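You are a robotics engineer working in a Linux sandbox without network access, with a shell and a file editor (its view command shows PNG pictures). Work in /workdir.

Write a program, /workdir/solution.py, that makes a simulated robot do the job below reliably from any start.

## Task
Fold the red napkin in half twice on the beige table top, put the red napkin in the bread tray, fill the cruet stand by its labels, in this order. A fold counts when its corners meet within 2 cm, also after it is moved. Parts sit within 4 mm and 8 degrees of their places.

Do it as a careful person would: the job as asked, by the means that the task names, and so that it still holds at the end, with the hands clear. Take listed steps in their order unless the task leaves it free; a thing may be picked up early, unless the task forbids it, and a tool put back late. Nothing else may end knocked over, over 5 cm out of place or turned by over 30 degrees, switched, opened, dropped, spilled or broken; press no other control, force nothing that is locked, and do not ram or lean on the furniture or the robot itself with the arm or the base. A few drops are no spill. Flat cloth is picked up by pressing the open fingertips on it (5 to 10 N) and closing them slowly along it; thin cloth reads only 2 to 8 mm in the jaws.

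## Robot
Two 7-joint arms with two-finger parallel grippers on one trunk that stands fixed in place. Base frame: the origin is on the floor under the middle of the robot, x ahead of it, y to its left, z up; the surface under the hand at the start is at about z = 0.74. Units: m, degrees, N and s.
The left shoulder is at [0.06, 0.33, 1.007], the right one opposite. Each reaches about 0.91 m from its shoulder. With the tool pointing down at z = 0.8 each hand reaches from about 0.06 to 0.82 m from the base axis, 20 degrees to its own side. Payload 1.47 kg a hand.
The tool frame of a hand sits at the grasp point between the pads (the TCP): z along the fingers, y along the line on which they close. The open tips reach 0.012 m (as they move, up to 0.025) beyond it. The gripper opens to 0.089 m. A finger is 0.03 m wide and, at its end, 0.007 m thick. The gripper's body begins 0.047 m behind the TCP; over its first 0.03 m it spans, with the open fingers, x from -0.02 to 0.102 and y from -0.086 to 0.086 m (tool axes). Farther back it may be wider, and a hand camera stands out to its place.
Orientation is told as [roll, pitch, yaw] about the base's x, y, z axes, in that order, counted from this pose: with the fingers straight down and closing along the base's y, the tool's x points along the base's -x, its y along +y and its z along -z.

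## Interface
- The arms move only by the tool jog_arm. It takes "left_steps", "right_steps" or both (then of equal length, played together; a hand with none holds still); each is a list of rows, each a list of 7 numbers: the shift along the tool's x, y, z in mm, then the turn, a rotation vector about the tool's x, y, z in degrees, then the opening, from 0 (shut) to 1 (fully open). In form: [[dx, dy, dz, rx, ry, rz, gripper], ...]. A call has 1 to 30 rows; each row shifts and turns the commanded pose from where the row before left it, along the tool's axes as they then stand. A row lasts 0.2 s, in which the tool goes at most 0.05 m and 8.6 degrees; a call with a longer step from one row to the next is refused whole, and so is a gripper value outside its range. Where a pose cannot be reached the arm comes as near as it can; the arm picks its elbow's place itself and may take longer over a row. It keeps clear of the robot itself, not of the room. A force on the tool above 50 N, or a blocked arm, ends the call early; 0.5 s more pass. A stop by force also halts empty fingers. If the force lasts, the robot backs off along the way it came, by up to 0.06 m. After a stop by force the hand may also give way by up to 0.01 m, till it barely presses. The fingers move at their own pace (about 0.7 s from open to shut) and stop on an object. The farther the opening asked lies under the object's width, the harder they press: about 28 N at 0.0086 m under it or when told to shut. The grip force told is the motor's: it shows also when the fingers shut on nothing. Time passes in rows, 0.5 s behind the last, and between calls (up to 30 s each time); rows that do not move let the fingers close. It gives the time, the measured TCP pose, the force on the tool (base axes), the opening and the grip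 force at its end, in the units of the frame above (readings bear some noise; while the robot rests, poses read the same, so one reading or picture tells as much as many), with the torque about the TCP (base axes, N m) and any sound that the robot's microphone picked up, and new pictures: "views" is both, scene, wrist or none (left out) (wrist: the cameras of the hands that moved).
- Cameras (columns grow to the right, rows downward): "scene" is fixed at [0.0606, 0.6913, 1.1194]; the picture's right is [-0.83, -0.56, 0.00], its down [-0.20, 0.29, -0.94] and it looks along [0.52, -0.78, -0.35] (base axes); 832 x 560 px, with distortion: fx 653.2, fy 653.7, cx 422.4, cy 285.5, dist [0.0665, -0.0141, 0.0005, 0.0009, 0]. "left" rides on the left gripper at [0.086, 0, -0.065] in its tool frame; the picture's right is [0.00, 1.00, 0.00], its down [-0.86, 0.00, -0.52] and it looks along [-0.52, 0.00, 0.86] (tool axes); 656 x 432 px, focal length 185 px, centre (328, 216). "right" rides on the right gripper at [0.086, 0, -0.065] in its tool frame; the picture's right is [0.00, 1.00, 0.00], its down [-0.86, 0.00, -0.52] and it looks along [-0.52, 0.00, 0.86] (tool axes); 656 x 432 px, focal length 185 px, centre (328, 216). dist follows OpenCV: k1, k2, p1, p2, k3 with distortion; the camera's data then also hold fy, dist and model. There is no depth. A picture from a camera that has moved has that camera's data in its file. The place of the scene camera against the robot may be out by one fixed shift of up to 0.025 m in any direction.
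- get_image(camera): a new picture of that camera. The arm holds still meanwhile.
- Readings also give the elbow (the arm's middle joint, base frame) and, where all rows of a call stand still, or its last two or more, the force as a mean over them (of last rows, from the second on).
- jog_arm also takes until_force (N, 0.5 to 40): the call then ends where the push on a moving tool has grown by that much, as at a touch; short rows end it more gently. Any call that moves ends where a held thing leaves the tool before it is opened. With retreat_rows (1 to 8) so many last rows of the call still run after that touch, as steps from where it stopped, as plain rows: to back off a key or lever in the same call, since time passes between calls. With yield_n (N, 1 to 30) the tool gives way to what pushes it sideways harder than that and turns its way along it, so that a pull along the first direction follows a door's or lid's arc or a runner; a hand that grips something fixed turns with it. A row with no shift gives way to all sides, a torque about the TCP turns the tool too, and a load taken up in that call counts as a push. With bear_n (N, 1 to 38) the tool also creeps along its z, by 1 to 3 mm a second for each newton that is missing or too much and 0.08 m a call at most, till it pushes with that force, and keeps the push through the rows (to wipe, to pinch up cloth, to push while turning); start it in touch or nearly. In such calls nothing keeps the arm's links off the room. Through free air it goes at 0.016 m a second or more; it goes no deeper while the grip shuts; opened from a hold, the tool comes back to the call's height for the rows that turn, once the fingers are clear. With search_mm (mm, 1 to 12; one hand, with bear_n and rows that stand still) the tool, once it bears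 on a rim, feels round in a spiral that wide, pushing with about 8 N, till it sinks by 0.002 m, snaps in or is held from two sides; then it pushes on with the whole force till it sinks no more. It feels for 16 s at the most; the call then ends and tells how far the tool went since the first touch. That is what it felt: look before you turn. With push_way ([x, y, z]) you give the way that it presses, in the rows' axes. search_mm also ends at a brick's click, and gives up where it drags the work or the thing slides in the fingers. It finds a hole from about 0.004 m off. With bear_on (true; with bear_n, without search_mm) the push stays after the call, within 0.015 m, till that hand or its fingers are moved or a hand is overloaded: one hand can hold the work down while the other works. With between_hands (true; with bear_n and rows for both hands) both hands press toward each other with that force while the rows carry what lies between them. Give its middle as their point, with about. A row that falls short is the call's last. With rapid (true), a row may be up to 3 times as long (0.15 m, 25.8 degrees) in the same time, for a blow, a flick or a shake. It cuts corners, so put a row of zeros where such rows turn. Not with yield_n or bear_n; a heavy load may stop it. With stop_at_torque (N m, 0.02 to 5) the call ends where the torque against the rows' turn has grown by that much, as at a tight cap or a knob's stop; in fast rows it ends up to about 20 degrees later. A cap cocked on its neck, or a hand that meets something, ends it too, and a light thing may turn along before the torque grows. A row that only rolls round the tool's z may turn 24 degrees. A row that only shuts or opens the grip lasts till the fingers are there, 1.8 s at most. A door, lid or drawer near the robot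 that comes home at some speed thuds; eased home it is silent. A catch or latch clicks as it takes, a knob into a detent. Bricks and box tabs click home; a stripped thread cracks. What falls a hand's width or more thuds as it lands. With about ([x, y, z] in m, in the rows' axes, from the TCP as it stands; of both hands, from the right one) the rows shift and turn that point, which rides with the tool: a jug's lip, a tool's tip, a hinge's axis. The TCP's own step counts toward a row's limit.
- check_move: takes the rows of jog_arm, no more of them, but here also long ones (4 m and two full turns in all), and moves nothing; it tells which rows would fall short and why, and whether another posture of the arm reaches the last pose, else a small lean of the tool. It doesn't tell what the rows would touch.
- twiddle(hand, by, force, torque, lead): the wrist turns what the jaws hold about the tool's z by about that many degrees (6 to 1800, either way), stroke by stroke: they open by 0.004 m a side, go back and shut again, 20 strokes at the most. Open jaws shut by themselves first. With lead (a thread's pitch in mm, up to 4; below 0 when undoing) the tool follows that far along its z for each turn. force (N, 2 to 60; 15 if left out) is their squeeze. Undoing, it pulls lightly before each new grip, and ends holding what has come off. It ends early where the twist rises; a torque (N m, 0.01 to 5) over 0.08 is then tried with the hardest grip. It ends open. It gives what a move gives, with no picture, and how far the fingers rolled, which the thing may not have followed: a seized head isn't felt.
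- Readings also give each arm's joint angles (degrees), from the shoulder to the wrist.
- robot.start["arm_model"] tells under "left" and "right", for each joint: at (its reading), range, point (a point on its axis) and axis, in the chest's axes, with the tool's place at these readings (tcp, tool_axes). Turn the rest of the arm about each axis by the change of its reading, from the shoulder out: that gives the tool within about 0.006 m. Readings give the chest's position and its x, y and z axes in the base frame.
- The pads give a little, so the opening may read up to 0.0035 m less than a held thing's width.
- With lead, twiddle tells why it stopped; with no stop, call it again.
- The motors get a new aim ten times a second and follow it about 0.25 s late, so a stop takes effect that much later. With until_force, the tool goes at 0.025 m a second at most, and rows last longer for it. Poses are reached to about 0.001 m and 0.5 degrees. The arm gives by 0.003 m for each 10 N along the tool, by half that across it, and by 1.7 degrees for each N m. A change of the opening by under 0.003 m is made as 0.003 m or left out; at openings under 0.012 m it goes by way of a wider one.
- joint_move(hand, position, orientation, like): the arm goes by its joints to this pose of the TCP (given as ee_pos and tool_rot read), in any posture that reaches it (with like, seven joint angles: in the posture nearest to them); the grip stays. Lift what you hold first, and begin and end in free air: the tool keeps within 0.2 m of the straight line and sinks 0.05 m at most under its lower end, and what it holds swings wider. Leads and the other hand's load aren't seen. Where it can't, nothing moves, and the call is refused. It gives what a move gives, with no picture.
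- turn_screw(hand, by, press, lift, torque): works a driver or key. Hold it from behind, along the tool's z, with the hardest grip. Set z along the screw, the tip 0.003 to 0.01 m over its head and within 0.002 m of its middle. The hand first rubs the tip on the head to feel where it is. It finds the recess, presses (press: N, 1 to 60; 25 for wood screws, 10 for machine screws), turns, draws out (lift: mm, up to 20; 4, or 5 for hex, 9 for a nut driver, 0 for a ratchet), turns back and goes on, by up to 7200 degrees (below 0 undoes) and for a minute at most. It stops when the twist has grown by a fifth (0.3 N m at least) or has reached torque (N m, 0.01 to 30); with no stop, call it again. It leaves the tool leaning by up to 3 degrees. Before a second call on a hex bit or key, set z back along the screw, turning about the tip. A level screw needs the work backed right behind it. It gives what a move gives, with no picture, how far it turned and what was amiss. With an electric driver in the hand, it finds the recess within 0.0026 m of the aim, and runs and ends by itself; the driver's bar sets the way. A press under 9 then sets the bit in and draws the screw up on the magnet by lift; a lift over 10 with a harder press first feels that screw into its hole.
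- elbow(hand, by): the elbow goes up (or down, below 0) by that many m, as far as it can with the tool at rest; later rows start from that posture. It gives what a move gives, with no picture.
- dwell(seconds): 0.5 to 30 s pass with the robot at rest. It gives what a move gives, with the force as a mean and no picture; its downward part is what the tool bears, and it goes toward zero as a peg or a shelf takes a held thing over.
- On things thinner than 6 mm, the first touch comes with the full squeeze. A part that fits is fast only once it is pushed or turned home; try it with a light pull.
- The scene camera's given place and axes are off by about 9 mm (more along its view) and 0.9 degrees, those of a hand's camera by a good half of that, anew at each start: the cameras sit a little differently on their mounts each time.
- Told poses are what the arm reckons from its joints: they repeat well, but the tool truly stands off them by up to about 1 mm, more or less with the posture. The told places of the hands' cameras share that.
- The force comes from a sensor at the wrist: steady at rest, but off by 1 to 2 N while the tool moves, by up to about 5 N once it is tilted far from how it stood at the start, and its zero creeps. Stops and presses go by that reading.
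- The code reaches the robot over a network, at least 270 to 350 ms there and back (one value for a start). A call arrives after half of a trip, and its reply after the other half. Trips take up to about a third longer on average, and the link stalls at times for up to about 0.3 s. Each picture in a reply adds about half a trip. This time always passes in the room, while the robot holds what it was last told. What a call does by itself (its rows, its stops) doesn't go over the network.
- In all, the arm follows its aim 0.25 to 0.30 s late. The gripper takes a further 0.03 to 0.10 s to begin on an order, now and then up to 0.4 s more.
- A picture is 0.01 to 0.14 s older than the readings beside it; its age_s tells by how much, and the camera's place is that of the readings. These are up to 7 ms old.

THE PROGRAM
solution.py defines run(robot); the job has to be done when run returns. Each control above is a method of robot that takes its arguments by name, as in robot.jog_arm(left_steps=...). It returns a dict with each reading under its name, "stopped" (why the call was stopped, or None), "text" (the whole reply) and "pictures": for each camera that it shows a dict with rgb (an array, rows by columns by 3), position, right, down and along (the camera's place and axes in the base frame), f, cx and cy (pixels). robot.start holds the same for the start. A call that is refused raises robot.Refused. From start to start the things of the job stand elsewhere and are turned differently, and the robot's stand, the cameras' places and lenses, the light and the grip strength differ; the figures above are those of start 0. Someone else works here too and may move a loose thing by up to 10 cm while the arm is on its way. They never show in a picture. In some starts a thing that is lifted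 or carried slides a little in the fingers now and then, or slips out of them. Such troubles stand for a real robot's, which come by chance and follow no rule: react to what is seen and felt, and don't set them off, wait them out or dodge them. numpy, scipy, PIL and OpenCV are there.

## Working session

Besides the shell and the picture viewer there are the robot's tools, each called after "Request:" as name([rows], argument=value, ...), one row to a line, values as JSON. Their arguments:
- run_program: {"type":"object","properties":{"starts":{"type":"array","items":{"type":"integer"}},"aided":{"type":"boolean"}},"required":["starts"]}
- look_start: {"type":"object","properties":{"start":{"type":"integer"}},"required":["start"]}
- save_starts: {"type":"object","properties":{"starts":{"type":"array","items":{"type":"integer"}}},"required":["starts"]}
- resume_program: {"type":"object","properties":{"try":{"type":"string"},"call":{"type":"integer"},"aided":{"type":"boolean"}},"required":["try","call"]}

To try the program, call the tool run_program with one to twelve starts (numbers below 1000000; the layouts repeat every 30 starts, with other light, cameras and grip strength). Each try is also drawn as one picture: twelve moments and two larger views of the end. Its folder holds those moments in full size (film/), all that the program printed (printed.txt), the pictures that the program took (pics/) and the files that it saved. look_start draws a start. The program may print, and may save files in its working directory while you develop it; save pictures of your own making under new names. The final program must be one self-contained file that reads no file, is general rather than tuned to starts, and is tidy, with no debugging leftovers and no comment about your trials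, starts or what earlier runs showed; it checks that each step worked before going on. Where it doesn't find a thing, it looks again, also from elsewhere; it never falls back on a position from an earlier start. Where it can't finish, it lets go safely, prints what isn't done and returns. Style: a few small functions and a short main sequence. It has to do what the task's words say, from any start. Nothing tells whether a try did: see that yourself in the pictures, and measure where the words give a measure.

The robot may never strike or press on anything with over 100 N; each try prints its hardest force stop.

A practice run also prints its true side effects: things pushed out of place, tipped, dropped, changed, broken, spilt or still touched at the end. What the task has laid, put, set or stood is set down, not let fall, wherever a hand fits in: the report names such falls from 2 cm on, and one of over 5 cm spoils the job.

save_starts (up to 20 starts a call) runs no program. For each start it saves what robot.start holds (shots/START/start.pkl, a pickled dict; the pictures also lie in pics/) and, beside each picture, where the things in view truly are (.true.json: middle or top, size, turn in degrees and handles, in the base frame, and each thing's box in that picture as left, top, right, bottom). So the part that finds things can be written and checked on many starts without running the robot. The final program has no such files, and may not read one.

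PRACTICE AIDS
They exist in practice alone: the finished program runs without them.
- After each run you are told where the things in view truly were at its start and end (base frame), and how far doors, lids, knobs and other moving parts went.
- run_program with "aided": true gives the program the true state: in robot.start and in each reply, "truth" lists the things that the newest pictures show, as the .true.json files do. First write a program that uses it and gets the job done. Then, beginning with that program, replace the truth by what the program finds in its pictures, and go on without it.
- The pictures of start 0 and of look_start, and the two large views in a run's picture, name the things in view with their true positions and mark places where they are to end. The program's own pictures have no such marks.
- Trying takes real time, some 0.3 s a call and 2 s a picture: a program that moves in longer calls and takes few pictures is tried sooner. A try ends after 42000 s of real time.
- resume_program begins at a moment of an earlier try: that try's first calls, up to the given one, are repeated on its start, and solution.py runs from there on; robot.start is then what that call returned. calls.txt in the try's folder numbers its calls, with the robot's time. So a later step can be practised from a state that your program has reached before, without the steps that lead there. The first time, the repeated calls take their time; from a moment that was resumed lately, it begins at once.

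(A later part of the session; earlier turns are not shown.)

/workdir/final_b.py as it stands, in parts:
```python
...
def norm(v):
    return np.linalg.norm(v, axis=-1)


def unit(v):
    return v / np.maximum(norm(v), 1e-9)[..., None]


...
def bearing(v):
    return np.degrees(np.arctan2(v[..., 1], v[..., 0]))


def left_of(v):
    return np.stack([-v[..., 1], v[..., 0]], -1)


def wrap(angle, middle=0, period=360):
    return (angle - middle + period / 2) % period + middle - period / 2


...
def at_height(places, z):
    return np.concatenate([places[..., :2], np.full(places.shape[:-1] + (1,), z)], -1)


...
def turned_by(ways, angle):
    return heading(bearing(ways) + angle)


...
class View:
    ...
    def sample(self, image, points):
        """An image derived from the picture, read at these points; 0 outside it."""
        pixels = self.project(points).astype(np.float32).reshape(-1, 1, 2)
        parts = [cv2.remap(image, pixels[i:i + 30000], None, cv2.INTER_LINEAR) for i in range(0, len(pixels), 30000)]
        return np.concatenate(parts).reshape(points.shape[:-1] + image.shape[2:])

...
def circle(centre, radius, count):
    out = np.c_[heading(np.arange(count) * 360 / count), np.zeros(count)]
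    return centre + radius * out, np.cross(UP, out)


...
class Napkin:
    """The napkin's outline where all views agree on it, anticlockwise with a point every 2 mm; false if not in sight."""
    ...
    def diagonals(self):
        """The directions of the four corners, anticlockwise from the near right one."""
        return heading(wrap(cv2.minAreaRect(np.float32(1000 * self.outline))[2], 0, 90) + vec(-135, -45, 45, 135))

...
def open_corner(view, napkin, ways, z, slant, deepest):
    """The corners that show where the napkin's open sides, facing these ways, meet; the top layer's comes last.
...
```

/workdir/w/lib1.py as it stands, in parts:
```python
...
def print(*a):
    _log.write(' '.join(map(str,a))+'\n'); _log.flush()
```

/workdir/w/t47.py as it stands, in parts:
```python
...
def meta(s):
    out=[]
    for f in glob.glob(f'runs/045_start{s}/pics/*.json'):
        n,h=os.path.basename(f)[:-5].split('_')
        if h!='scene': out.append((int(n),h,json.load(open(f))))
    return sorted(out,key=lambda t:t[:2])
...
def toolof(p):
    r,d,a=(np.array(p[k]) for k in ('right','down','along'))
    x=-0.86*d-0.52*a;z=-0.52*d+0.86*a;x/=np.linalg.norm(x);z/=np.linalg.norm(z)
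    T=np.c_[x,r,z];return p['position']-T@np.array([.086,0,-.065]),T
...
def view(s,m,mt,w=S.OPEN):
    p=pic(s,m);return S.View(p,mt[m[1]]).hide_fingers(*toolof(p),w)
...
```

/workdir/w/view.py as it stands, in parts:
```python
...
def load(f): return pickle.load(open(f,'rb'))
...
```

```bash
cd /workdir; cat > w/t48.py <<'EOF'
import pickle,sys,numpy as np,cv2
from PIL import Image
R=[r for res,_ in pickle.load(open('w/t47.pkl','rb')) for r in res]
lo,hi=float(sys.argv[1]),float(sys.argv[2])
sel=sorted([r for r in R if lo<=1000*r['ov']<=hi],key=lambda r:r['ov'])[:24]
ims=[]
for r in sel:
    im=np.array(Image.open(f"runs/045_start{r['s']}/pics/{r['n']:03d}_{r['h']}.png").convert('RGB'))[90:400,128:528].copy()
    cv2.putText(im,f"{r['s']} {r['n']} ov{1000*r['ov']:.0f} {(1000*r['lop']).round()} {'A' if r['zn']<.825 else ''}",(3,16),0,.55,(0,0,255),2)
    ims.append(im)
while len(ims)%4: ims.append(0*ims[0])
Image.fromarray(np.vstack([np.hstack(ims[i:i+4]) for i in range(0,len(ims),4)])).save('w/t48.png')
EOF
python3 w/t48.py -5.5 3.4
```

```text
(no output)
```

View /workdir/w/t48.png

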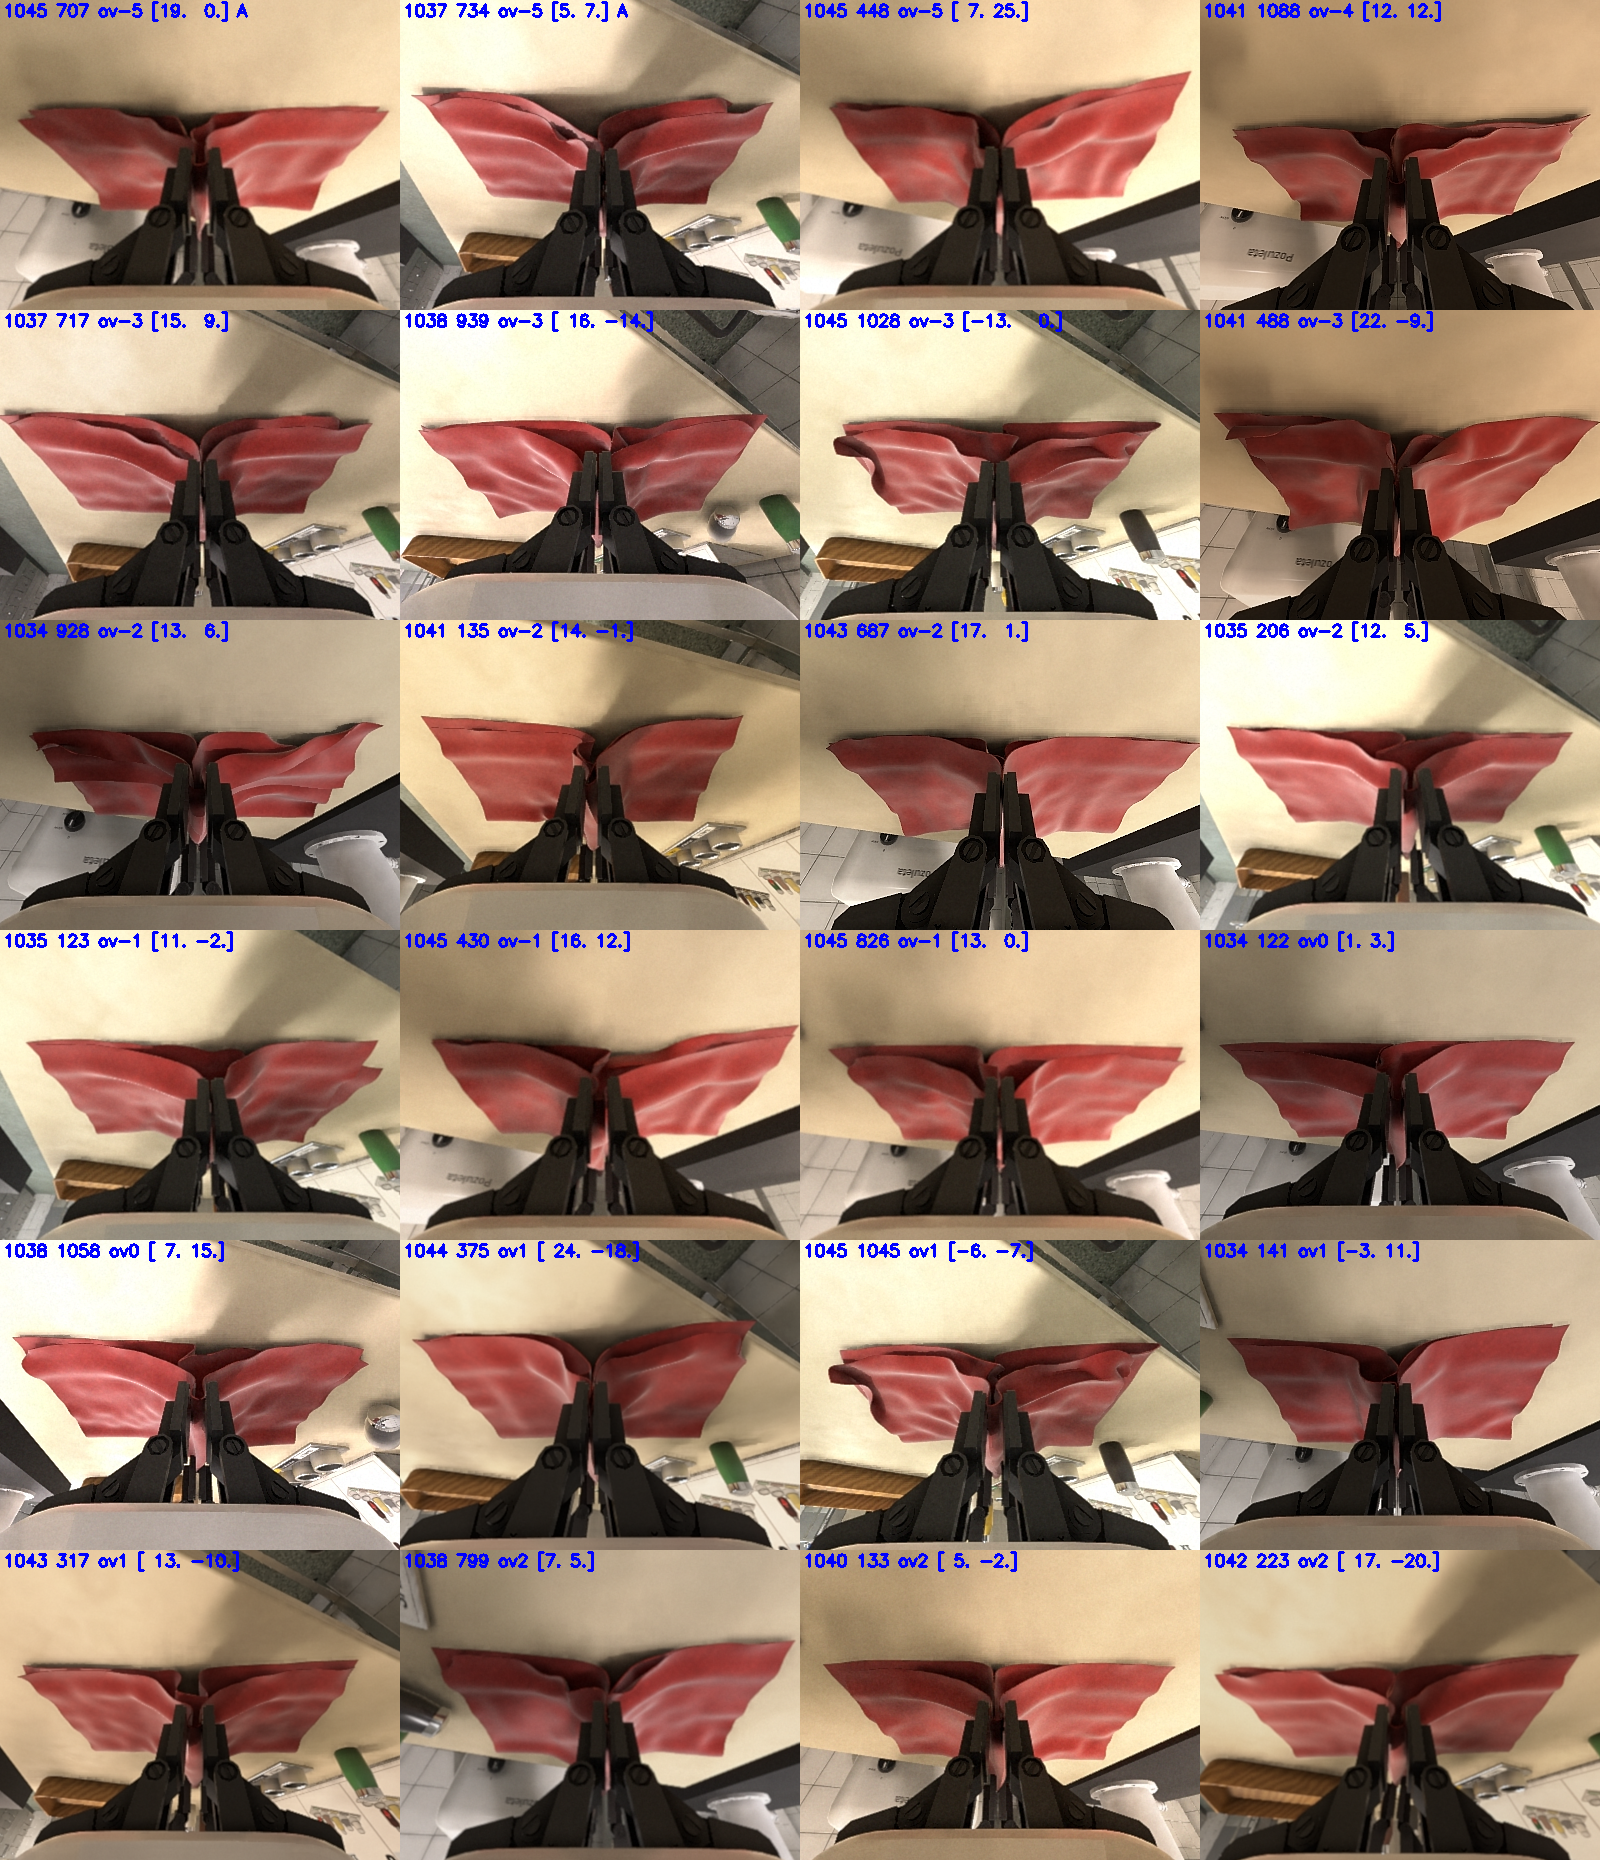

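```bash
cd /workdir; cat > w/t49.py <<'EOF'
import sys;sys.path.insert(0,'w')
from t47 import *
RR=pickle.load(open('w/t47.pkl','rb'));ims=[]
for res,mt in RR:
    for r in res:
        if r['zn']>.825: continue
        s=r['s'];M=meta(s);m=next(m for m in M if m[0]==r['nxt'])
        v=view(s,m,mt);tcp,T=toolof(m[2])
        along=S.unit(T[:2,0]);
        along=along if along[0]>0 else -along
        side=S.left_of(along)*(1 if r['h']=='left' else -1)
        ways=np.array([along,side]);mid=tcp[:2]-np.array([.015,.1])@ways
        z=S.TABLE_Z+.003;nap=S.Napkin([v],mid,z)
        ways=S.turned_by(ways,S.wrap(S.bearing(nap.diagonals()[0])+45-S.bearing(ways[0]),0,90))
        c=S.open_corner(v,nap,ways,z,.2,.053)
        outer=(c[:2]@ways.T).max(0)@ways
        a,b=np.meshgrid(np.arange(.02,-.2,-.0008),np.arange(-.2,.02,.0008),indexing='ij')
        P=S.at_height(outer+a[...,None]*ways[0]+b[...,None]*ways[1],z)
        im=np.clip(v.sample(v.rgb,P)*1.15,0,255).astype(np.uint8).copy()
        for k,q in enumerate((c-outer)@ways.T): cv2.circle(im,(int((q[1]+.2)/.0008),int((.02-q[0])/.0008)),3,(0,255,0) if k<2 else (0,0,255),1)
        g=S.norm(c[:,None]-c).max()
        cv2.putText(im,f"{s} {r['n']}{r['h'][0]} g{1000*g:.0f} {(1000*r['lop']).round().astype(int)} {1000*r['ov']:.0f}",(3,268),0,.45,(0,0,255),1)
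        ims.append(im)
while len(ims)%6: ims.append(0*ims[0])
Image.fromarray(np.vstack([np.hstack(ims[i:i+6]) for i in range(0,len(ims),6)])).save('w/t49.png')
EOF
OMP_NUM_THREADS=1 timeout 100 python3 w/t49.py
```

```text
(no output)
```

View /workdir/w/t49.png

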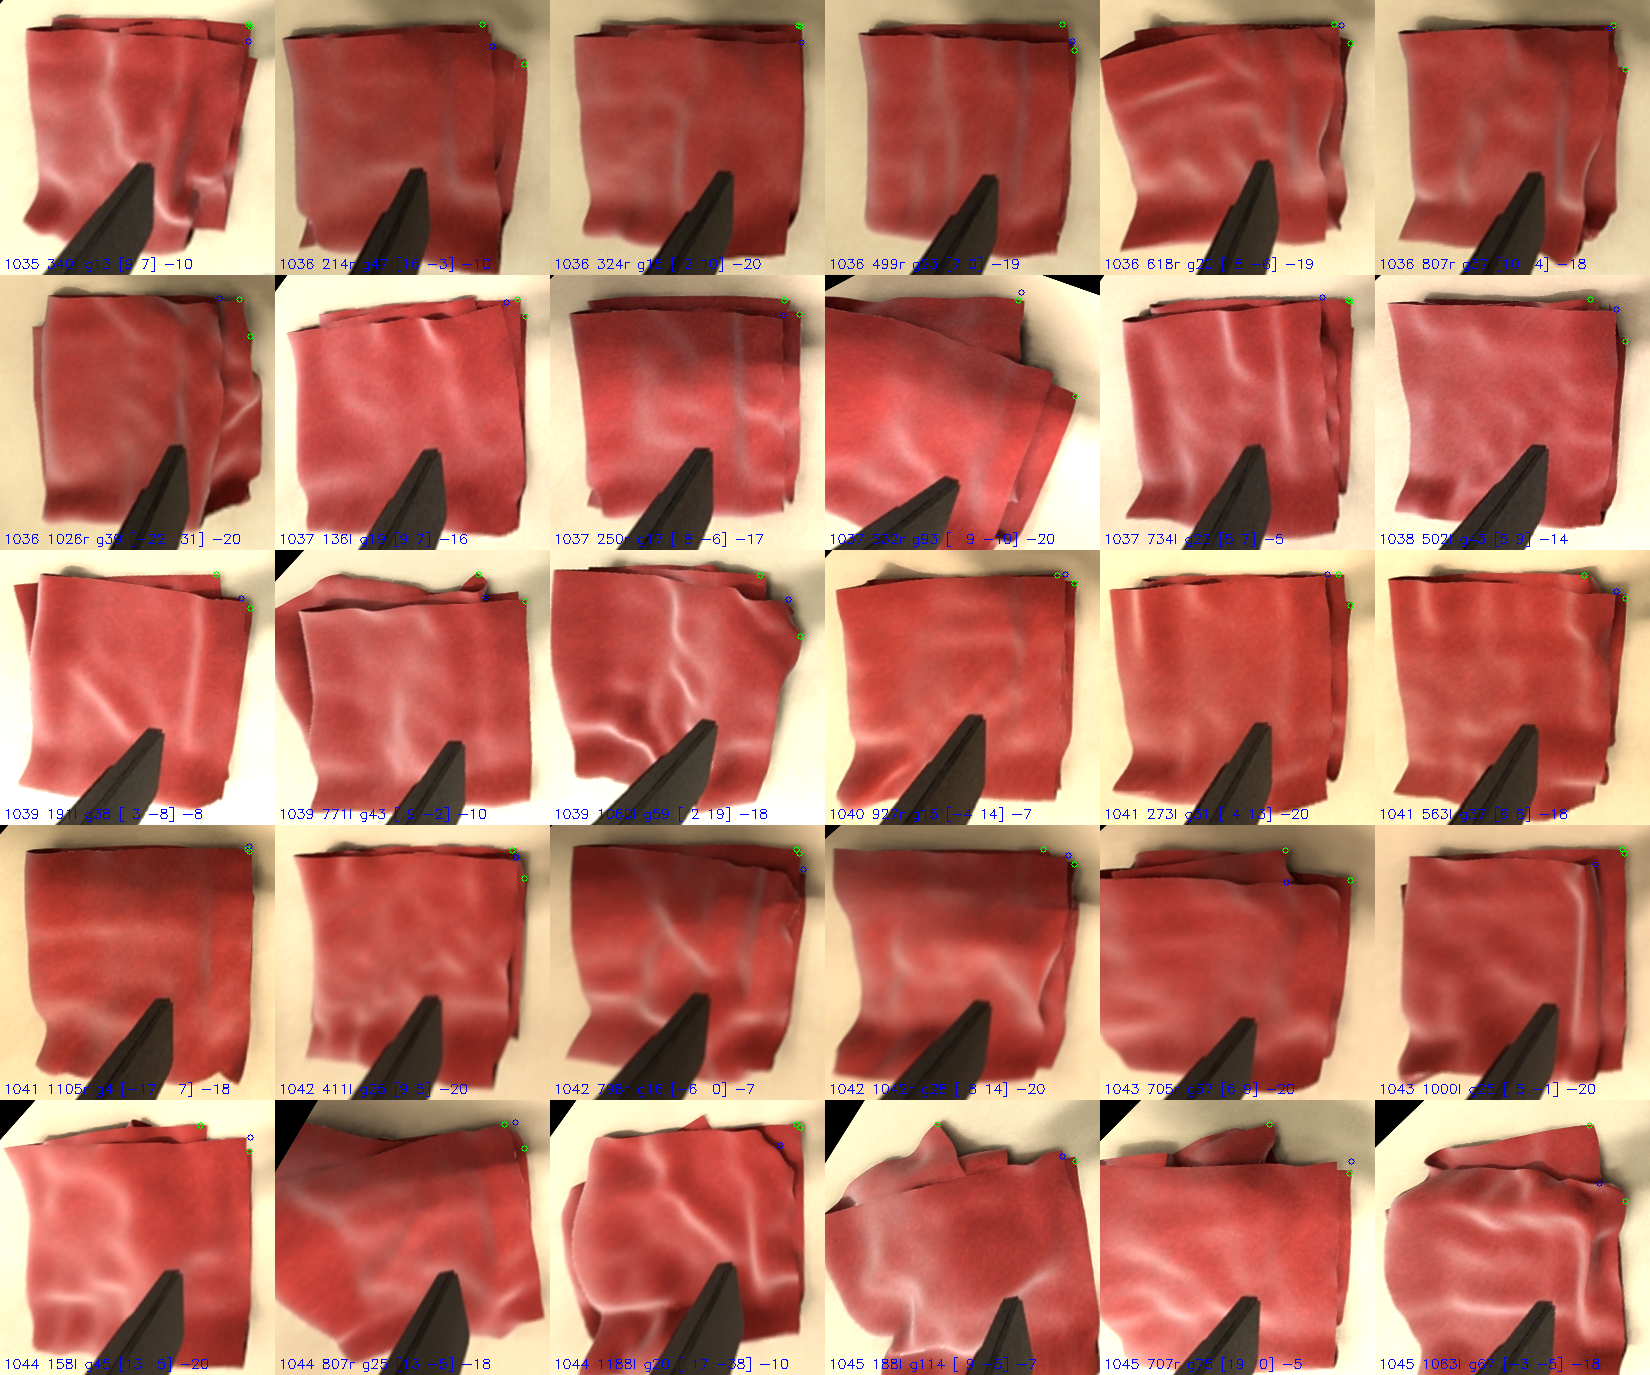

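```bash
cd /workdir; cat > w/t50.py <<'EOF'
import sys;sys.path.insert(0,'w')
from t47 import *
RR=pickle.load(open('w/t47.pkl','rb'))
for res,mt in RR:
    for r in res:
        if r['zn']>.825: continue
        s=r['s'];M=meta(s)
        C={int(l.split()[0]):(float(l.split()[1]),l.split()[3]) for l in open(f'runs/045_start{s}/calls.txt') if l[0].isdigit()}
        i=next(i for i,m in enumerate(M) if m[0]==r['n']);mid=(toolof(M[i-2][2])[0]+toolof(M[i-3][2])[0])[:2]/2
        p=toolof(M[i][2])[0]
        print(s,r['n'],r['h'][0],mid.round(2),p[:2].round(2),toolof(M[i+1][2])[0][:2].round(2))
for s,n in ((1036,324),(1045,188)):
    print(open(f'runs/045_start{s}/calls.txt').read().splitlines()[0]); print(len(open(f'runs/045_start{s}/calls.txt').read().splitlines()), max(m[0] for m in meta(s)))
EOF
python3 w/t50.py; head -30 runs/045_start1045/calls.txt; ls runs/045_start1045/pics | sort -n | head -30 | tr '\n' ' '
```

```text
1035 340 l [0.48 0.22] [0.47 0.32] [0.42 0.3 ]
1036 214 r [0.38 0.17] [0.43 0.12] [0.44 0.07]
1036 324 r [0.38 0.17] [0.43 0.1 ] [0.44 0.07]
1036 499 r [0.38 0.17] [0.42 0.12] [0.44 0.07]
1036 618 r [0.38 0.17] [0.44 0.14] [0.44 0.07]
1036 807 r [0.38 0.17] [0.41 0.11] [0.44 0.07]
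1036 1026 r [0.38 0.17] [0.48 0.06] [0.44 0.07]
1037 136 l [0.51 0.22] [0.51 0.33] [0.49 0.28]
1037 250 r [0.51 0.22] [0.58 0.15] [0.49 0.08]
1037 532 r [0.51 0.22] [0.57 0.16] [0.49 0.08]
1037 734 l [0.51 0.22] [0.5  0.33] [0.49 0.28]
1038 502 l [0.44 0.12] [0.42 0.23] [0.37 0.2 ]
1039 191 l [0.43 0.12] [0.42 0.23] [0.37 0.2 ]
1039 771 l [0.43 0.12] [0.42 0.22] [0.37 0.2 ]
1039 1060 l [0.43 0.12] [0.45 0.2 ] [0.37 0.2 ]
1040 927 r [0.38 0.17] [0.45 0.11] [0.44 0.07]
1041 273 l [0.48 0.17] [0.46 0.28] [0.42 0.24]
1041 563 l [0.48 0.17] [0.45 0.28] [0.42 0.24]
1041 1105 r [0.48 0.17] [0.52 0.12] [0.45 0.04]
1042 411 l [0.51 0.28] [0.5  0.36] [0.49 0.34]
1042 798 r [0.51 0.28] [0.63 0.24] [0.49 0.14]
1042 1042 r [0.51 0.28] [0.57 0.18] [0.49 0.14]
1043 705 r [0.43 0.17] [0.5  0.12] [0.43 0.06]
1043 1000 l [0.43 0.17] [0.44 0.27] [0.37 0.25]
1044 158 l [0.51 0.13] [0.5  0.23] [0.49 0.18]
1044 807 r [0.51 0.12] [0.59 0.07] [ 0.49 -0.02]
1044 1188 l [0.51 0.12] [0.53 0.26] [0.49 0.19]
1045 188 l [0.43 0.12] [0.4  0.22] [0.37 0.2 ]
1045 707 r [0.43 0.12] [0.48 0.09] [0.43 0.01]
1045 1063 l [0.43 0.12] [0.42 0.22] [0.37 0.2 ]
1 6.1 s joint_move
1083 1151
1 6.2 s joint_move
1117 1188
1 6.2 s joint_move
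2 6.5 s get_image
3 7.2 s get_image
4 13.7 s joint_move
5 14.0 s get_image
6 15.9 s joint_move
7 17.0 s jog_arm
8 17.3 s get_image
9 17.8 s get_image
10 19.7 s jog_arm
11 20.0 s get_image
12 20.6 s get_image
13 23.2 s jog_arm
14 23.5 s get_image
15 24.0 s get_image
16 33.1 s joint_move
17 37.0 s joint_move
18 38.2 s jog_arm
19 38.5 s get_image
20 40.4 s jog_arm
21 43.6 s jog_arm
22 44.8 s jog_arm
23 48.6 s jog_arm
24 50.8 s jog_arm
25 52.0 s jog_arm
26 54.1 s jog_arm
27 56.9 s joint_move
28 60.2 s joint_move
29 62.2 s jog_arm
30 62.6 s get_image
000_left.json 000_left.png 000_right.json 000_right.png 000_scene.json 000_scene.png 003_left.json 003_left.png 004_left.json 004_left.png 007_right.json 007_right.png 010_left.json 010_left.png 011_right.json 011_right.png 014_left.json 014_left.png 015_right.json 015_right.png 017_left.json 017_left.png 018_right.json 018_right.png 024_right.json 024_right.png 039_left.json 039_left.png 046_left.json 046_left.png 
```

```bash
cd /workdir; cat src/dev.py; ls runs/042_start*/ -d | head -3; ls runs/044_start997 | head; grep -h "STATE\|GAP\|LOPS" runs/044_start997/printed.txt | head -20
```

```text
# ================================================================ DEV
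import os, re, pickle, time, traceback
np.set_printoptions(precision=3, suppress=True, linewidth=170)
START = int(re.findall(r'start(\d+)', os.getcwd())[-1]) if 'start' in os.getcwd() else -1
TRUTH = {}
_log = open('log.txt', 'a') if START >= 0 else None
_t0 = time.time()
def log(*a):
    if _log: _log.write(' '.join(map(str, a)) + '\n'); _log.flush()
class Spy:
    def __init__(s, robot):
        s.r = robot; s.start = robot.start; s.Refused = robot.Refused; s.n = 0; s.calls = 0; s.last = robot.start; s.tag = ''; s.take(robot.start); s.rig = None
    def take(s, o):
        tr = o.get('truth')
        if tr:
            for t in (tr['things'] if isinstance(tr, dict) else tr): TRUTH[t['name']] = t
        if 'left_ee_pos' in o: s.last = o
    def __getattr__(s, name):
        def f(**kw):
            s.calls += 1
            try: o = getattr(s.r, name)(**kw)
            except s.Refused as e:
                log('REFUSED', name, str(e)[:200]); raise
            s.take(o)
            if o.get('stopped'): log(f'  #{s.calls} t{o.get("time")} STOP', o['stopped'][:90], *([(o[h + '_ee_pos'], o[h + '_wrist_force'], o[h + '_joint angles']) for h in HANDS] if 'limit' in o['stopped'] or 'blocked' in o['stopped'] else []))
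            if name != 'get_image':
                m = re.findall(r'(?:sound|heard|thud|click)[^\n]*', o.get('text', ''))
                if m: log(f'  #{s.calls} SOUND', m)
            for h, p in (o.get('pictures') or {}).items():
                pickle.dump(dict(pic=p, truth=dict(TRUTH), last={k: v for k, v in s.last.items() if k not in ('pictures', 'arm_model')},
                                 shift=s.rig.mounts.get(h) if s.rig else None), open(f'shot_{s.calls:03d}_{h}_{s.tag}.pkl', 'wb'))
            return o
        return f
def say(rig, hand, tag=''):
    o = rig.reading
    log(f"#{rig.robot.calls} t{o['time']} wall{time.time()-_t0:.0f} {tag} {hand}", rig.pose(hand), 'q', rig.joints(hand).round(), 'F', o[hand + '_wrist_force'], 'w', o[hand + '_grip_width'])
def devrig(robot):
    spy = Spy(robot); rig = Rig(spy); spy.rig = rig; return rig
def nap(tag=''):
    n = TRUTH.get('red napkin')
    if n:
        c = np.array(n['own_corners']); d = np.sort([norm(a - b) for a, b in itertools.combinations(c, 2)])
        log('  NAP', tag, n['own_corners'], 'top', n['top_z'], 'mm', (1000 * d).round().astype(int))
def peek(rig, tag, *cams):
    rig.robot.tag = tag
    for c in cams: rig.picture(c)
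    for h in HANDS: say(rig, h, tag)
    if cams: nap(tag)
ROUNDS = 20
TRY = int(re.findall(r'runs/(\d+)', os.getcwd())[-1]) if 'runs' in os.getcwd() else 0
NM = dict(salt='salt cellar', pepper='pepper pot', oil='oil cruet', vinegar='vinegar cruet', herbs='herb shaker')
def err(n, p):
    t = TRUTH.get(NM.get(n, 'cruet stand'))
    return f"err {((vec(p)[:2] - t['centre'][:2]) * 1000).round(1)} tilt {t['tilt']} z {t['foot_top_z']}" if t else ''
def compare(sc):
    if TRUTH: log('  cmp', ' '.join(f"{n}:{1000 * norm(sc.cruets[n][:2] - TRUTH[NM[n]]['centre'][:2]):.0f}" if n in sc.cruets else n + ':MISSING' for n in NM if NM[n] in TRUTH), [n for n in NM if TRUTH.get(NM[n], {}).get('tilt', 0) > 10])
VAR = {}; WALL = 1e9; LAB = [0, 1, 2, 3]; WAYS = [np.eye(2)]; CNT = dict(r=0)
_look = look_at_napkin
def look_at_napkin(rig, middle):
    tag = str(CNT['r']); CNT['r'] += 1
    rig.robot.tag = 'look' + tag; n = _look(rig, middle)
    log('ROUND', tag, 'call', rig.robot.calls, 'area', round(n.area, 3), *((side_lengths(n.corners()), list(n.square())[1]) if n else ()), 't', rig.reading['time'], 'wall', round(time.time() - _t0)); nap()
    if time.time() - _t0 > WALL and not .46 < n.area < .54 and not .21 < n.area < .3: raise Failed('wall cap')
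    return n
_fc = free_corners
def free_corners(rig, place, way):
    r = _fc(rig, place, way)
    if 'red napkin' in TRUTH and abs(way[1]) > .7:
        c = np.array(TRUTH['red napkin']['own_corners']); o = np.argsort(c[:, 2]); T, B = (sorted(p, key=lambda i: c[i, 0]) for p in (o[2:], o[:2]))
        LAB[:] = [T[1], B[1], B[0], T[0]]; log('LAB', list(map(int, LAB)))
    return r
def state(tag, ways=None, *more):
    if 'red napkin' not in TRUTH: return
    if ways is not None: WAYS[0] = ways
    c = np.array(TRUTH['red napkin']['own_corners'])[LAB]
    M = np.block([[WAYS[0].T, np.zeros((2, 1))], [0, 0, 1]]) * 1000; n = TRUTH['red napkin']
    log('ST', tag, round(1000 * norm(c[:, None] - c).max()), repr((c @ M).round().tolist()), 'top', round(1000 * n['top_z'] - 740), 'Q', repr((np.array(n['corners']) @ M).round().tolist()), *more)
runs/042_start960/
runs/042_start961/
runs/042_start962/
calls.txt
film
film.png
log.txt
pics
printed.txt
shot_002_left_.pkl
shot_003_left_.pkl
shot_005_right_.pkl
shot_008_left_survey5.pkl
```

```bash
cd /workdir; cat > w/t50.py <<'EOF'
import sys;sys.path.insert(0,'w')
from t47 import *
RR=pickle.load(open('w/t47.pkl','rb'))
for res,mt in RR:
    for r in res:
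        if r['zn']>.825: continue
        s=r['s'];M=[m for m in meta(s) if m[0]>0]
        C=[(float(l.split()[1]),l.split()[3]) for l in open(f'runs/045_start{s}/calls.txt') if l[0].isdigit()]
        G=[k for k,c in enumerate(C) if c[1]=='get_image']
        assert len(G)==len(M),(len(G),len(M))
        i=next(i for i,m in enumerate(M) if m[0]==r['n']);mid=(toolof(M[i-2][2])[0]+toolof(M[i-3][2])[0])[:2]/2
        print(s,r['n'],r['h'][0],mid.round(2),'calls',G[i]+1,' '.join(f"{C[k][1][:3]}{C[k][0]-C[k-1][0]:.1f}" for k in range(G[i]+1,G[i+1])))
EOF
python3 w/t50.py
```

```text
1035 340 l [0.48 0.22] calls 295 jog3.5 jog5.1 jog3.5 jog1.6 jog1.5 joi2.7 jog3.9
1036 214 r [0.38 0.17] calls 178 jog3.5 jog5.5 jog3.5 jog1.6 jog1.5 joi2.8 jog3.7
1036 324 r [0.38 0.17] calls 280 jog3.5 jog5.0 jog3.4 jog2.3 jog1.5 joi2.8 jog3.7
1036 499 r [0.38 0.17] calls 446 jog3.5 jog5.8 jog3.5 jog1.4 jog1.5 joi2.8 jog3.7
1036 618 r [0.38 0.17] calls 560 jog3.5 jog5.5 jog3.5 jog1.6 jog1.5 joi2.9 jog3.7
1036 807 r [0.38 0.17] calls 744 jog3.5 jog5.5 jog3.5 jog1.5 jog1.4 joi3.0 jog3.7
1036 1026 r [0.38 0.17] calls 958 jog3.5 jog4.9 jog3.5 jog1.5 jog1.4 joi2.9 jog3.6
1037 136 l [0.51 0.22] calls 107 jog3.5 jog4.9 jog3.4 jog2.3 jog2.2 joi2.7 jog3.9
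1037 250 r [0.51 0.22] calls 208 jog4.6 jog5.0 jog3.5 jog1.5 jog1.4 joi2.9 jog3.6
1037 532 r [0.51 0.22] calls 474 jog3.5 jog4.9 jog3.5 jog1.5 jog1.5 joi2.9 jog3.7
1037 734 l [0.51 0.22] calls 669 jog3.5 jog4.9 jog3.5 jog1.6 jog1.4 joi2.7 jog4.0
1038 502 l [0.44 0.12] calls 446 jog3.5 jog5.8 jog3.5 jog1.6 jog1.4 joi2.8 jog4.1
1039 191 l [0.43 0.12] calls 158 jog4.3 jog4.9 jog3.5 jog1.4 jog1.5 joi2.7 jog3.9
1039 771 l [0.43 0.12] calls 708 jog3.5 jog4.9 jog3.4 jog1.5 jog1.5 joi2.7 jog3.9
1039 1060 l [0.43 0.12] calls 990 jog3.5 jog4.9 jog3.5 jog1.5 jog1.5 joi2.7 jog3.9
1040 927 r [0.38 0.17] calls 858 jog3.6 jog5.0 jog3.5 jog1.7 jog1.6 joi2.8 jog3.9
1041 273 l [0.48 0.17] calls 233 jog3.5 jog4.9 jog3.4 jog1.4 jog1.6 joi2.8 jog3.8
1041 563 l [0.48 0.17] calls 508 jog3.5 jog4.9 jog3.4 jog1.5 jog1.5 joi2.8 jog3.8
1041 1105 r [0.48 0.17] calls 1035 jog3.5 jog4.9 jog3.5 jog1.5 jog1.4 joi2.8 jog3.7
1042 411 l [0.51 0.28] calls 359 jog3.5 jog5.7 jog3.6 jog1.5 jog1.5 joi2.7 jog3.9
1042 798 r [0.51 0.28] calls 732 jog3.7 jog4.9 jog3.4 jog1.7 jog1.4 joi2.8 jog3.7
1042 1042 r [0.51 0.28] calls 971 jog3.5 jog4.9 jog3.5 jog1.6 jog1.6 joi2.8 jog3.6
1043 705 r [0.43 0.17] calls 641 jog3.6 jog4.9 jog3.6 jog2.3 jog1.7 joi2.8 jog3.8
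1043 1000 l [0.43 0.17] calls 929 jog3.5 jog5.0 jog3.5 jog1.5 jog1.4 joi2.8 jog3.9
1044 158 l [0.51 0.13] calls 127 jog3.4 jog5.0 jog3.4 jog1.5 jog1.5 joi2.7 jog3.9
1044 807 r [0.51 0.12] calls 742 jog3.5 jog5.0 jog3.4 jog1.5 jog1.4 joi2.9 jog4.4
1044 1188 l [0.51 0.12] calls 1115 jog4.3 jog4.9 jog3.5 jog1.6 jog1.4 joi2.8 jog3.9
1045 188 l [0.43 0.12] calls 154 jog3.5 jog4.9 jog3.5 jog1.4 jog2.2 joi2.7 jog3.8
1045 707 r [0.43 0.12] calls 645 jog3.4 jog5.0 jog3.6 jog1.6 jog1.7 joi2.7 jog3.7
1045 1063 l [0.43 0.12] calls 992 jog3.5 jog4.9 jog3.5 jog1.6 jog2.2 joi2.7 jog3.9
```

```bash
cd /workdir; for d in runs/04[0-4]_start*; do if grep -q "^ST free\|^ST seen" $d/log.txt 2>/dev/null; then echo "== $d $(grep -m1 TABLE $d/log.txt | cut -c1-30)"; grep -h "^LOPS\|^ST free\|^GAP\|SHORT" $d/log.txt | grep -B1 -A1 "^ST free" | grep -v '^--' | cut -c1-150; fi; done | head -150
```

```text
== runs/040_start900 TABLE [ 0.66  -0.047] 0.85 [0.
LOPSIDED 1 -1 -18
ST free 25 [[505.0, 120.0, 747.0], [522.0, 112.0, 746.0], [519.0, 108.0, 741.0], [499.0, 119.0, 742.0]] top 26 Q [[363.0, 110.0, 742.0], [362.0, -56.0
GAP 24 [[16.0, -13.0], [-5.0, -2.0], [0.0, 0.0]] 0.253 0.003
LOPSIDED -1 -2 -5
ST free 92 [[509.0, 51.0, 741.0], [556.0, -8.0, 741.0], [504.0, -38.0, 744.0], [500.0, 54.0, 754.0]] top 28 Q [[361.0, -109.0, 753.0], [362.0, 36.0, 7
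GAP 84 [[36.0, -69.0], [-15.0, -2.0], [0.0, 0.0]] 0.257 0.003
LOPSIDED -1 -7 -12
ST free 37 [[510.0, 115.0, 741.0], [528.0, 111.0, 745.0], [526.0, 89.0, 742.0], [523.0, 80.0, 741.0]] top 27 Q [[361.0, 107.0, 747.0], [364.0, -53.0, 
GAP 21 [[16.0, -7.0], [-4.0, 0.0], [0.0, 0.0]] 0.255 0.003
LOPSIDED -4 -4 -20
ST free 45 [[479.0, 90.0, 746.0], [524.0, 91.0, 747.0], [517.0, 78.0, 741.0], [510.0, 61.0, 743.0]] top 28 Q [[361.0, 95.0, 752.0], [350.0, -45.0, 752
GAP 51 [[24.0, 45.0], [23.0, 46.0], [0.0, 0.0]] 0.214 0.003
== runs/040_start901 TABLE [0.661 0.002] 0.79 [0.66
LOPSIDED -6 9 -18
ST free 30 [[519.0, 123.0, 744.0], [532.0, 148.0, 746.0], [530.0, 149.0, 743.0], [524.0, 153.0, 741.0]] top 21 Q [[371.0, 153.0, 751.0], [371.0, -8.0,
GAP 17 [[10.0, 10.0], [0.0, 17.0], [0.0, 0.0]] 0.246 0.003
== runs/040_start902 TABLE [0.608 0.055] 0.84 [0.61
LOPSIDED -16 20 -16
ST free 73 [[515.0, -5.0, 749.0], [519.0, -31.0, 747.0], [474.0, -12.0, 741.0], [473.0, -65.0, 749.0]] top 30 Q [[357.0, -167.0, 753.0], [355.0, -10.0
GAP 33 [[13.0, -30.0], [-6.0, -2.0], [0.0, 0.0]] 0.271 0.003
== runs/040_start905 TABLE [ 0.713 -0.049] 0.75 [0.
LOPSIDED 16 2 -20
ST free 30 [[556.0, 152.0, 745.0], [557.0, 153.0, 741.0], [574.0, 142.0, 743.0], [563.0, 124.0, 741.0]] top 29 Q [[402.0, 6.0, 761.0], [555.0, -12.0, 
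GAP 24 [[15.0, -12.0], [-6.0, -0.0], [0.0, 0.0]] 0.237 0.003
LOPSIDED 15 -11 -10
ST free 32 [[554.0, 160.0, 754.0], [554.0, 157.0, 741.0], [576.0, 147.0, 746.0], [546.0, 138.0, 742.0]] top 23 Q [[402.0, -2.0, 746.0], [564.0, -11.0,
GAP 38 [[20.0, -3.0], [-14.0, 14.0], [0.0, 0.0]] 0.256 0.003
== runs/040_start907 TABLE [ 0.66  -0.049] 0.83 [0.
LOPSIDED -6 9 -20
ST free 19 [[521.0, 111.0, 743.0], [523.0, 109.0, 741.0], [519.0, 106.0, 741.0], [504.0, 109.0, 741.0]] top 21 Q [[354.0, 98.0, 742.0], [365.0, -59.0,
GAP 11 [[-0.0, -11.0], [-4.0, -6.0], [0.0, 0.0]] 0.251 0.003
== runs/040_start911 TABLE [ 0.609 -0.046] 0.8 [0.6
LOPSIDED 5 16 -20
ST free 24 [[488.0, 41.0, 754.0], [490.0, 40.0, 753.0], [484.0, 60.0, 741.0], [478.0, 44.0, 741.0]] top 27 Q [[327.0, 56.0, 751.0], [324.0, -92.0, 757
GAP 28 [[-1.0, -11.0], [-9.0, 16.0], [0.0, 0.0]] 0.238 0.003
== runs/040_start913 TABLE [ 0.558 -0.001] 0.87 [0.
LOPSIDED 16 -15 -9
ST free 41 [[489.0, 84.0, 746.0], [499.0, 75.0, 760.0], [494.0, 114.0, 746.0], [480.0, 90.0, 740.0]] top 20 Q [[337.0, -69.0, 745.0], [345.0, 105.0, 7
GAP 46 [[22.0, -14.0], [8.0, 29.0], [0.0, 0.0]] 0.265 0.003
== runs/040_start915 TABLE [0.655 0.05 ] 0.82 [0.66
LOPSIDED 1 -3 -14
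ST free 19 [[534.0, 207.0, 743.0], [535.0, 198.0, 741.0], [529.0, 203.0, 741.0], [516.0, 203.0, 741.0]] top 23 Q [[374.0, 200.0, 754.0], [376.0, 33.0,
GAP 3 [[-2.0, -2.0], [-3.0, -1.0], [0.0, 0.0]] 0.245 0.003
== runs/040_start916 TABLE [0.56  0.003] 0.87 [0.56
LOPSIDED 5 15 -20
ST free 26 [[507.0, 85.0, 751.0], [504.0, 93.0, 750.0], [498.0, 93.0, 742.0], [483.0, 87.0, 741.0]] top 29 Q [[348.0, -73.0, 747.0], [351.0, 89.0, 745
GAP 18 [[-1.0, -4.0], [-14.0, 9.0], [0.0, 0.0]] 0.24 0.003
== runs/040_start919 TABLE [ 0.612 -0.051] 0.7 [0.6
LOPSIDED -1 6 -20
ST free 43 [[492.0, 54.0, 751.0], [489.0, 59.0, 755.0], [485.0, 66.0, 745.0], [454.0, 71.0, 741.0]] top 24 Q [[334.0, 61.0, 744.0], [338.0, -99.0, 750
GAP 17 [[-2.0, -7.0], [-11.0, 8.0], [0.0, 0.0]] 0.255 0.003
== runs/040_start922 TABLE [0.708 0.103] 0.53 [0.71
LOPSIDED -2 0 -16
ST free 22 [[567.0, 304.0, 742.0], [567.0, 305.0, 741.0], [559.0, 307.0, 741.0], [545.0, 306.0, 741.0]] top 25 Q [[408.0, 309.0, 758.0], [401.0, 145.0
GAP 15 [[-2.0, -0.0], [-14.0, 6.0], [0.0, 0.0]] 0.243 0.003
== runs/040_start923 TABLE [0.607 0.002] 0.8 [0.61,
LOPSIDED -2 8 -6
ST free 31 [[503.0, 51.0, 755.0], [507.0, 51.0, 745.0], [497.0, 54.0, 750.0], [475.0, 46.0, 745.0]] top 19 Q [[345.0, -113.0, 754.0], [349.0, 56.0, 74
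GAP 36 [[-0.0, -6.0], [-35.0, 6.0], [0.0, 0.0]] 0.245 0.003
LOPSIDED 3 4 -10
ST free 18 [[491.0, 63.0, 748.0], [505.0, 51.0, 748.0], [500.0, 59.0, 742.0], [491.0, 52.0, 741.0]] top 22 Q [[345.0, -113.0, 752.0], [348.0, 55.0, 74
GAP 22 [[11.0, -15.0], [-5.0, 0.0], [0.0, 0.0]] 0.261 0.003
LOPSIDED 16 -10 -12
ST free 24 [[487.0, 66.0, 749.0], [505.0, 56.0, 745.0], [500.0, 58.0, 741.0], [482.0, 61.0, 741.0]] top 22 Q [[344.0, -111.0, 752.0], [339.0, 51.0, 74
GAP 25 [[16.0, -14.0], [-5.0, -0.0], [0.0, 0.0]] 0.26 0.003
== runs/041_start935 TABLE [ 0.707 -0.049] 0.83 [0.
LOPSIDED 3 0 -18
ST free 17 [[551.0, -8.0, 748.0], [567.0, -7.0, 746.0], [566.0, -13.0, 741.0], [552.0, -9.0, 741.0]] top 19 Q [[390.0, -158.0, 747.0], [406.0, -0.0, 7
GAP 14 [[14.0, -2.0], [13.0, 0.0], [0.0, 0.0]] 0.245
== runs/041_start937 TABLE [ 0.658 -0.048] 0.8 [0.6
LOPSIDED -1 6 -20
ST free 23 [[518.0, 108.0, 742.0], [521.0, 103.0, 741.0], [519.0, 112.0, 741.0], [499.0, 108.0, 740.0]] top 25 Q [[358.0, 102.0, 741.0], [371.0, -60.0
GAP 13 [[-2.0, -12.0], [-7.0, 0.0], [0.0, 0.0]] 0.268
== runs/041_start941 TABLE [ 0.609 -0.052] 0.83 [0.
LOPSIDED -4 -6 -18
ST free 24 [[487.0, 59.0, 744.0], [486.0, 70.0, 743.0], [485.0, 61.0, 741.0], [465.0, 70.0, 742.0]] top 25 Q [[329.0, 63.0, 757.0], [329.0, -104.0, 75
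GAP 11 [[-2.0, 7.0], [-4.0, 10.0], [0.0, 0.0]] 0.256
== runs/041_start943 TABLE [0.558 0.003] 0.88 [0.56
LOPSIDED 3 -3 -12
ST free 24 [[506.0, 96.0, 744.0], [505.0, 105.0, 741.0], [498.0, 96.0, 741.0], [485.0, 106.0, 741.0]] top 24 Q [[347.0, -67.0, 753.0], [349.0, 100.0, 
GAP 8 [[-2.0, 4.0], [-4.0, 7.0], [0.0, 0.0]] 0.254
== runs/041_start946 TABLE [0.556 0.   ] 0.88 [0.56
LOPSIDED 2 -2 -12
ST free 19 [[508.0, 96.0, 744.0], [506.0, 106.0, 743.0], [502.0, 101.0, 742.0], [492.0, 106.0, 741.0]] top 20 Q [[343.0, -64.0, 751.0], [342.0, 104.0,
GAP 12 [[-2.0, -4.0], [-5.0, 8.0], [0.0, 0.0]] 0.259
== runs/042_start960 TABLE [ 0.66  -0.049] 0.82 [0.
LOPSIDED 1 4 -2
ST free 145 [[510.0, 92.0, 752.0], [558.0, -25.0, 741.0], [470.0, -12.0, 740.0], [516.0, 114.0, 742.0]] top 50 Q [[352.0, 103.0, 743.0], [366.0, -58.0
GAP 320 0.35729980468749994
== runs/042_start961 TABLE [0.657 0.   ] 0.85 [0.66
LOPSIDED -4 -5 -17
ST free 12 [[532.0, 153.0, 745.0], [535.0, 159.0, 743.0], [533.0, 147.0, 742.0], [527.0, 153.0, 741.0]] top 18 Q [[366.0, 151.0, 748.0], [375.0, -7.0,
GAP 6 [[-1.0, 2.0], [-3.0, 5.0], [0.0, 0.0]] 0.245
== runs/042_start965 TABLE [ 0.712 -0.047] 0.75 [0.
LOPSIDED -5 0 -9
ST free 14 [[565.0, 162.0, 746.0], [567.0, 176.0, 745.0], [563.0, 175.0, 742.0], [556.0, 169.0, 741.0]] top 22 Q [[402.0, 163.0, 752.0], [418.0, 11.0,
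GAP 12 [[-1.0, 9.0], [-3.0, 12.0], [0.0, 0.0]] 0.252
== runs/042_start973 TABLE [0.553 0.003] 0.89 [0.56
LOPSIDED -1 10 -20
ST free 24 [[505.0, 103.0, 749.0], [506.0, 98.0, 744.0], [500.0, 111.0, 743.0], [484.0, 108.0, 741.0]] top 25 Q [[345.0, -64.0, 752.0], [345.0, 97.0, 
GAP 17 [[-3.0, -8.0], [-13.0, 5.0], [0.0, 0.0]] 0.252
== runs/042_start977 TABLE [0.706 0.049] 0.84 [0.71
LOPSIDED 5 -3 -8
ST free 76 [[557.0, 256.0, 741.0], [585.0, 199.0, 741.0], [559.0, 180.0, 741.0], [539.0, 252.0, 741.0]] top 34 Q [[400.0, 95.0, 741.0], [552.0, 75.0, 
GAP 64 [[24.0, -8.0], [-5.0, 50.0], [0.0, 0.0]] 0.299
== runs/042_start978 TABLE [ 0.609 -0.05 ] 0.82 [0.
LOPSIDED 1 2 -20
ST free 25 [[490.0, 102.0, 747.0], [492.0, 100.0, 741.0], [480.0, 108.0, 744.0], [469.0, 110.0, 741.0]] top 24 Q [[327.0, -64.0, 753.0], [328.0, 99.0,
GAP 27 [[-1.0, -6.0], [-25.0, 6.0], [0.0, 0.0]] 0.252
```

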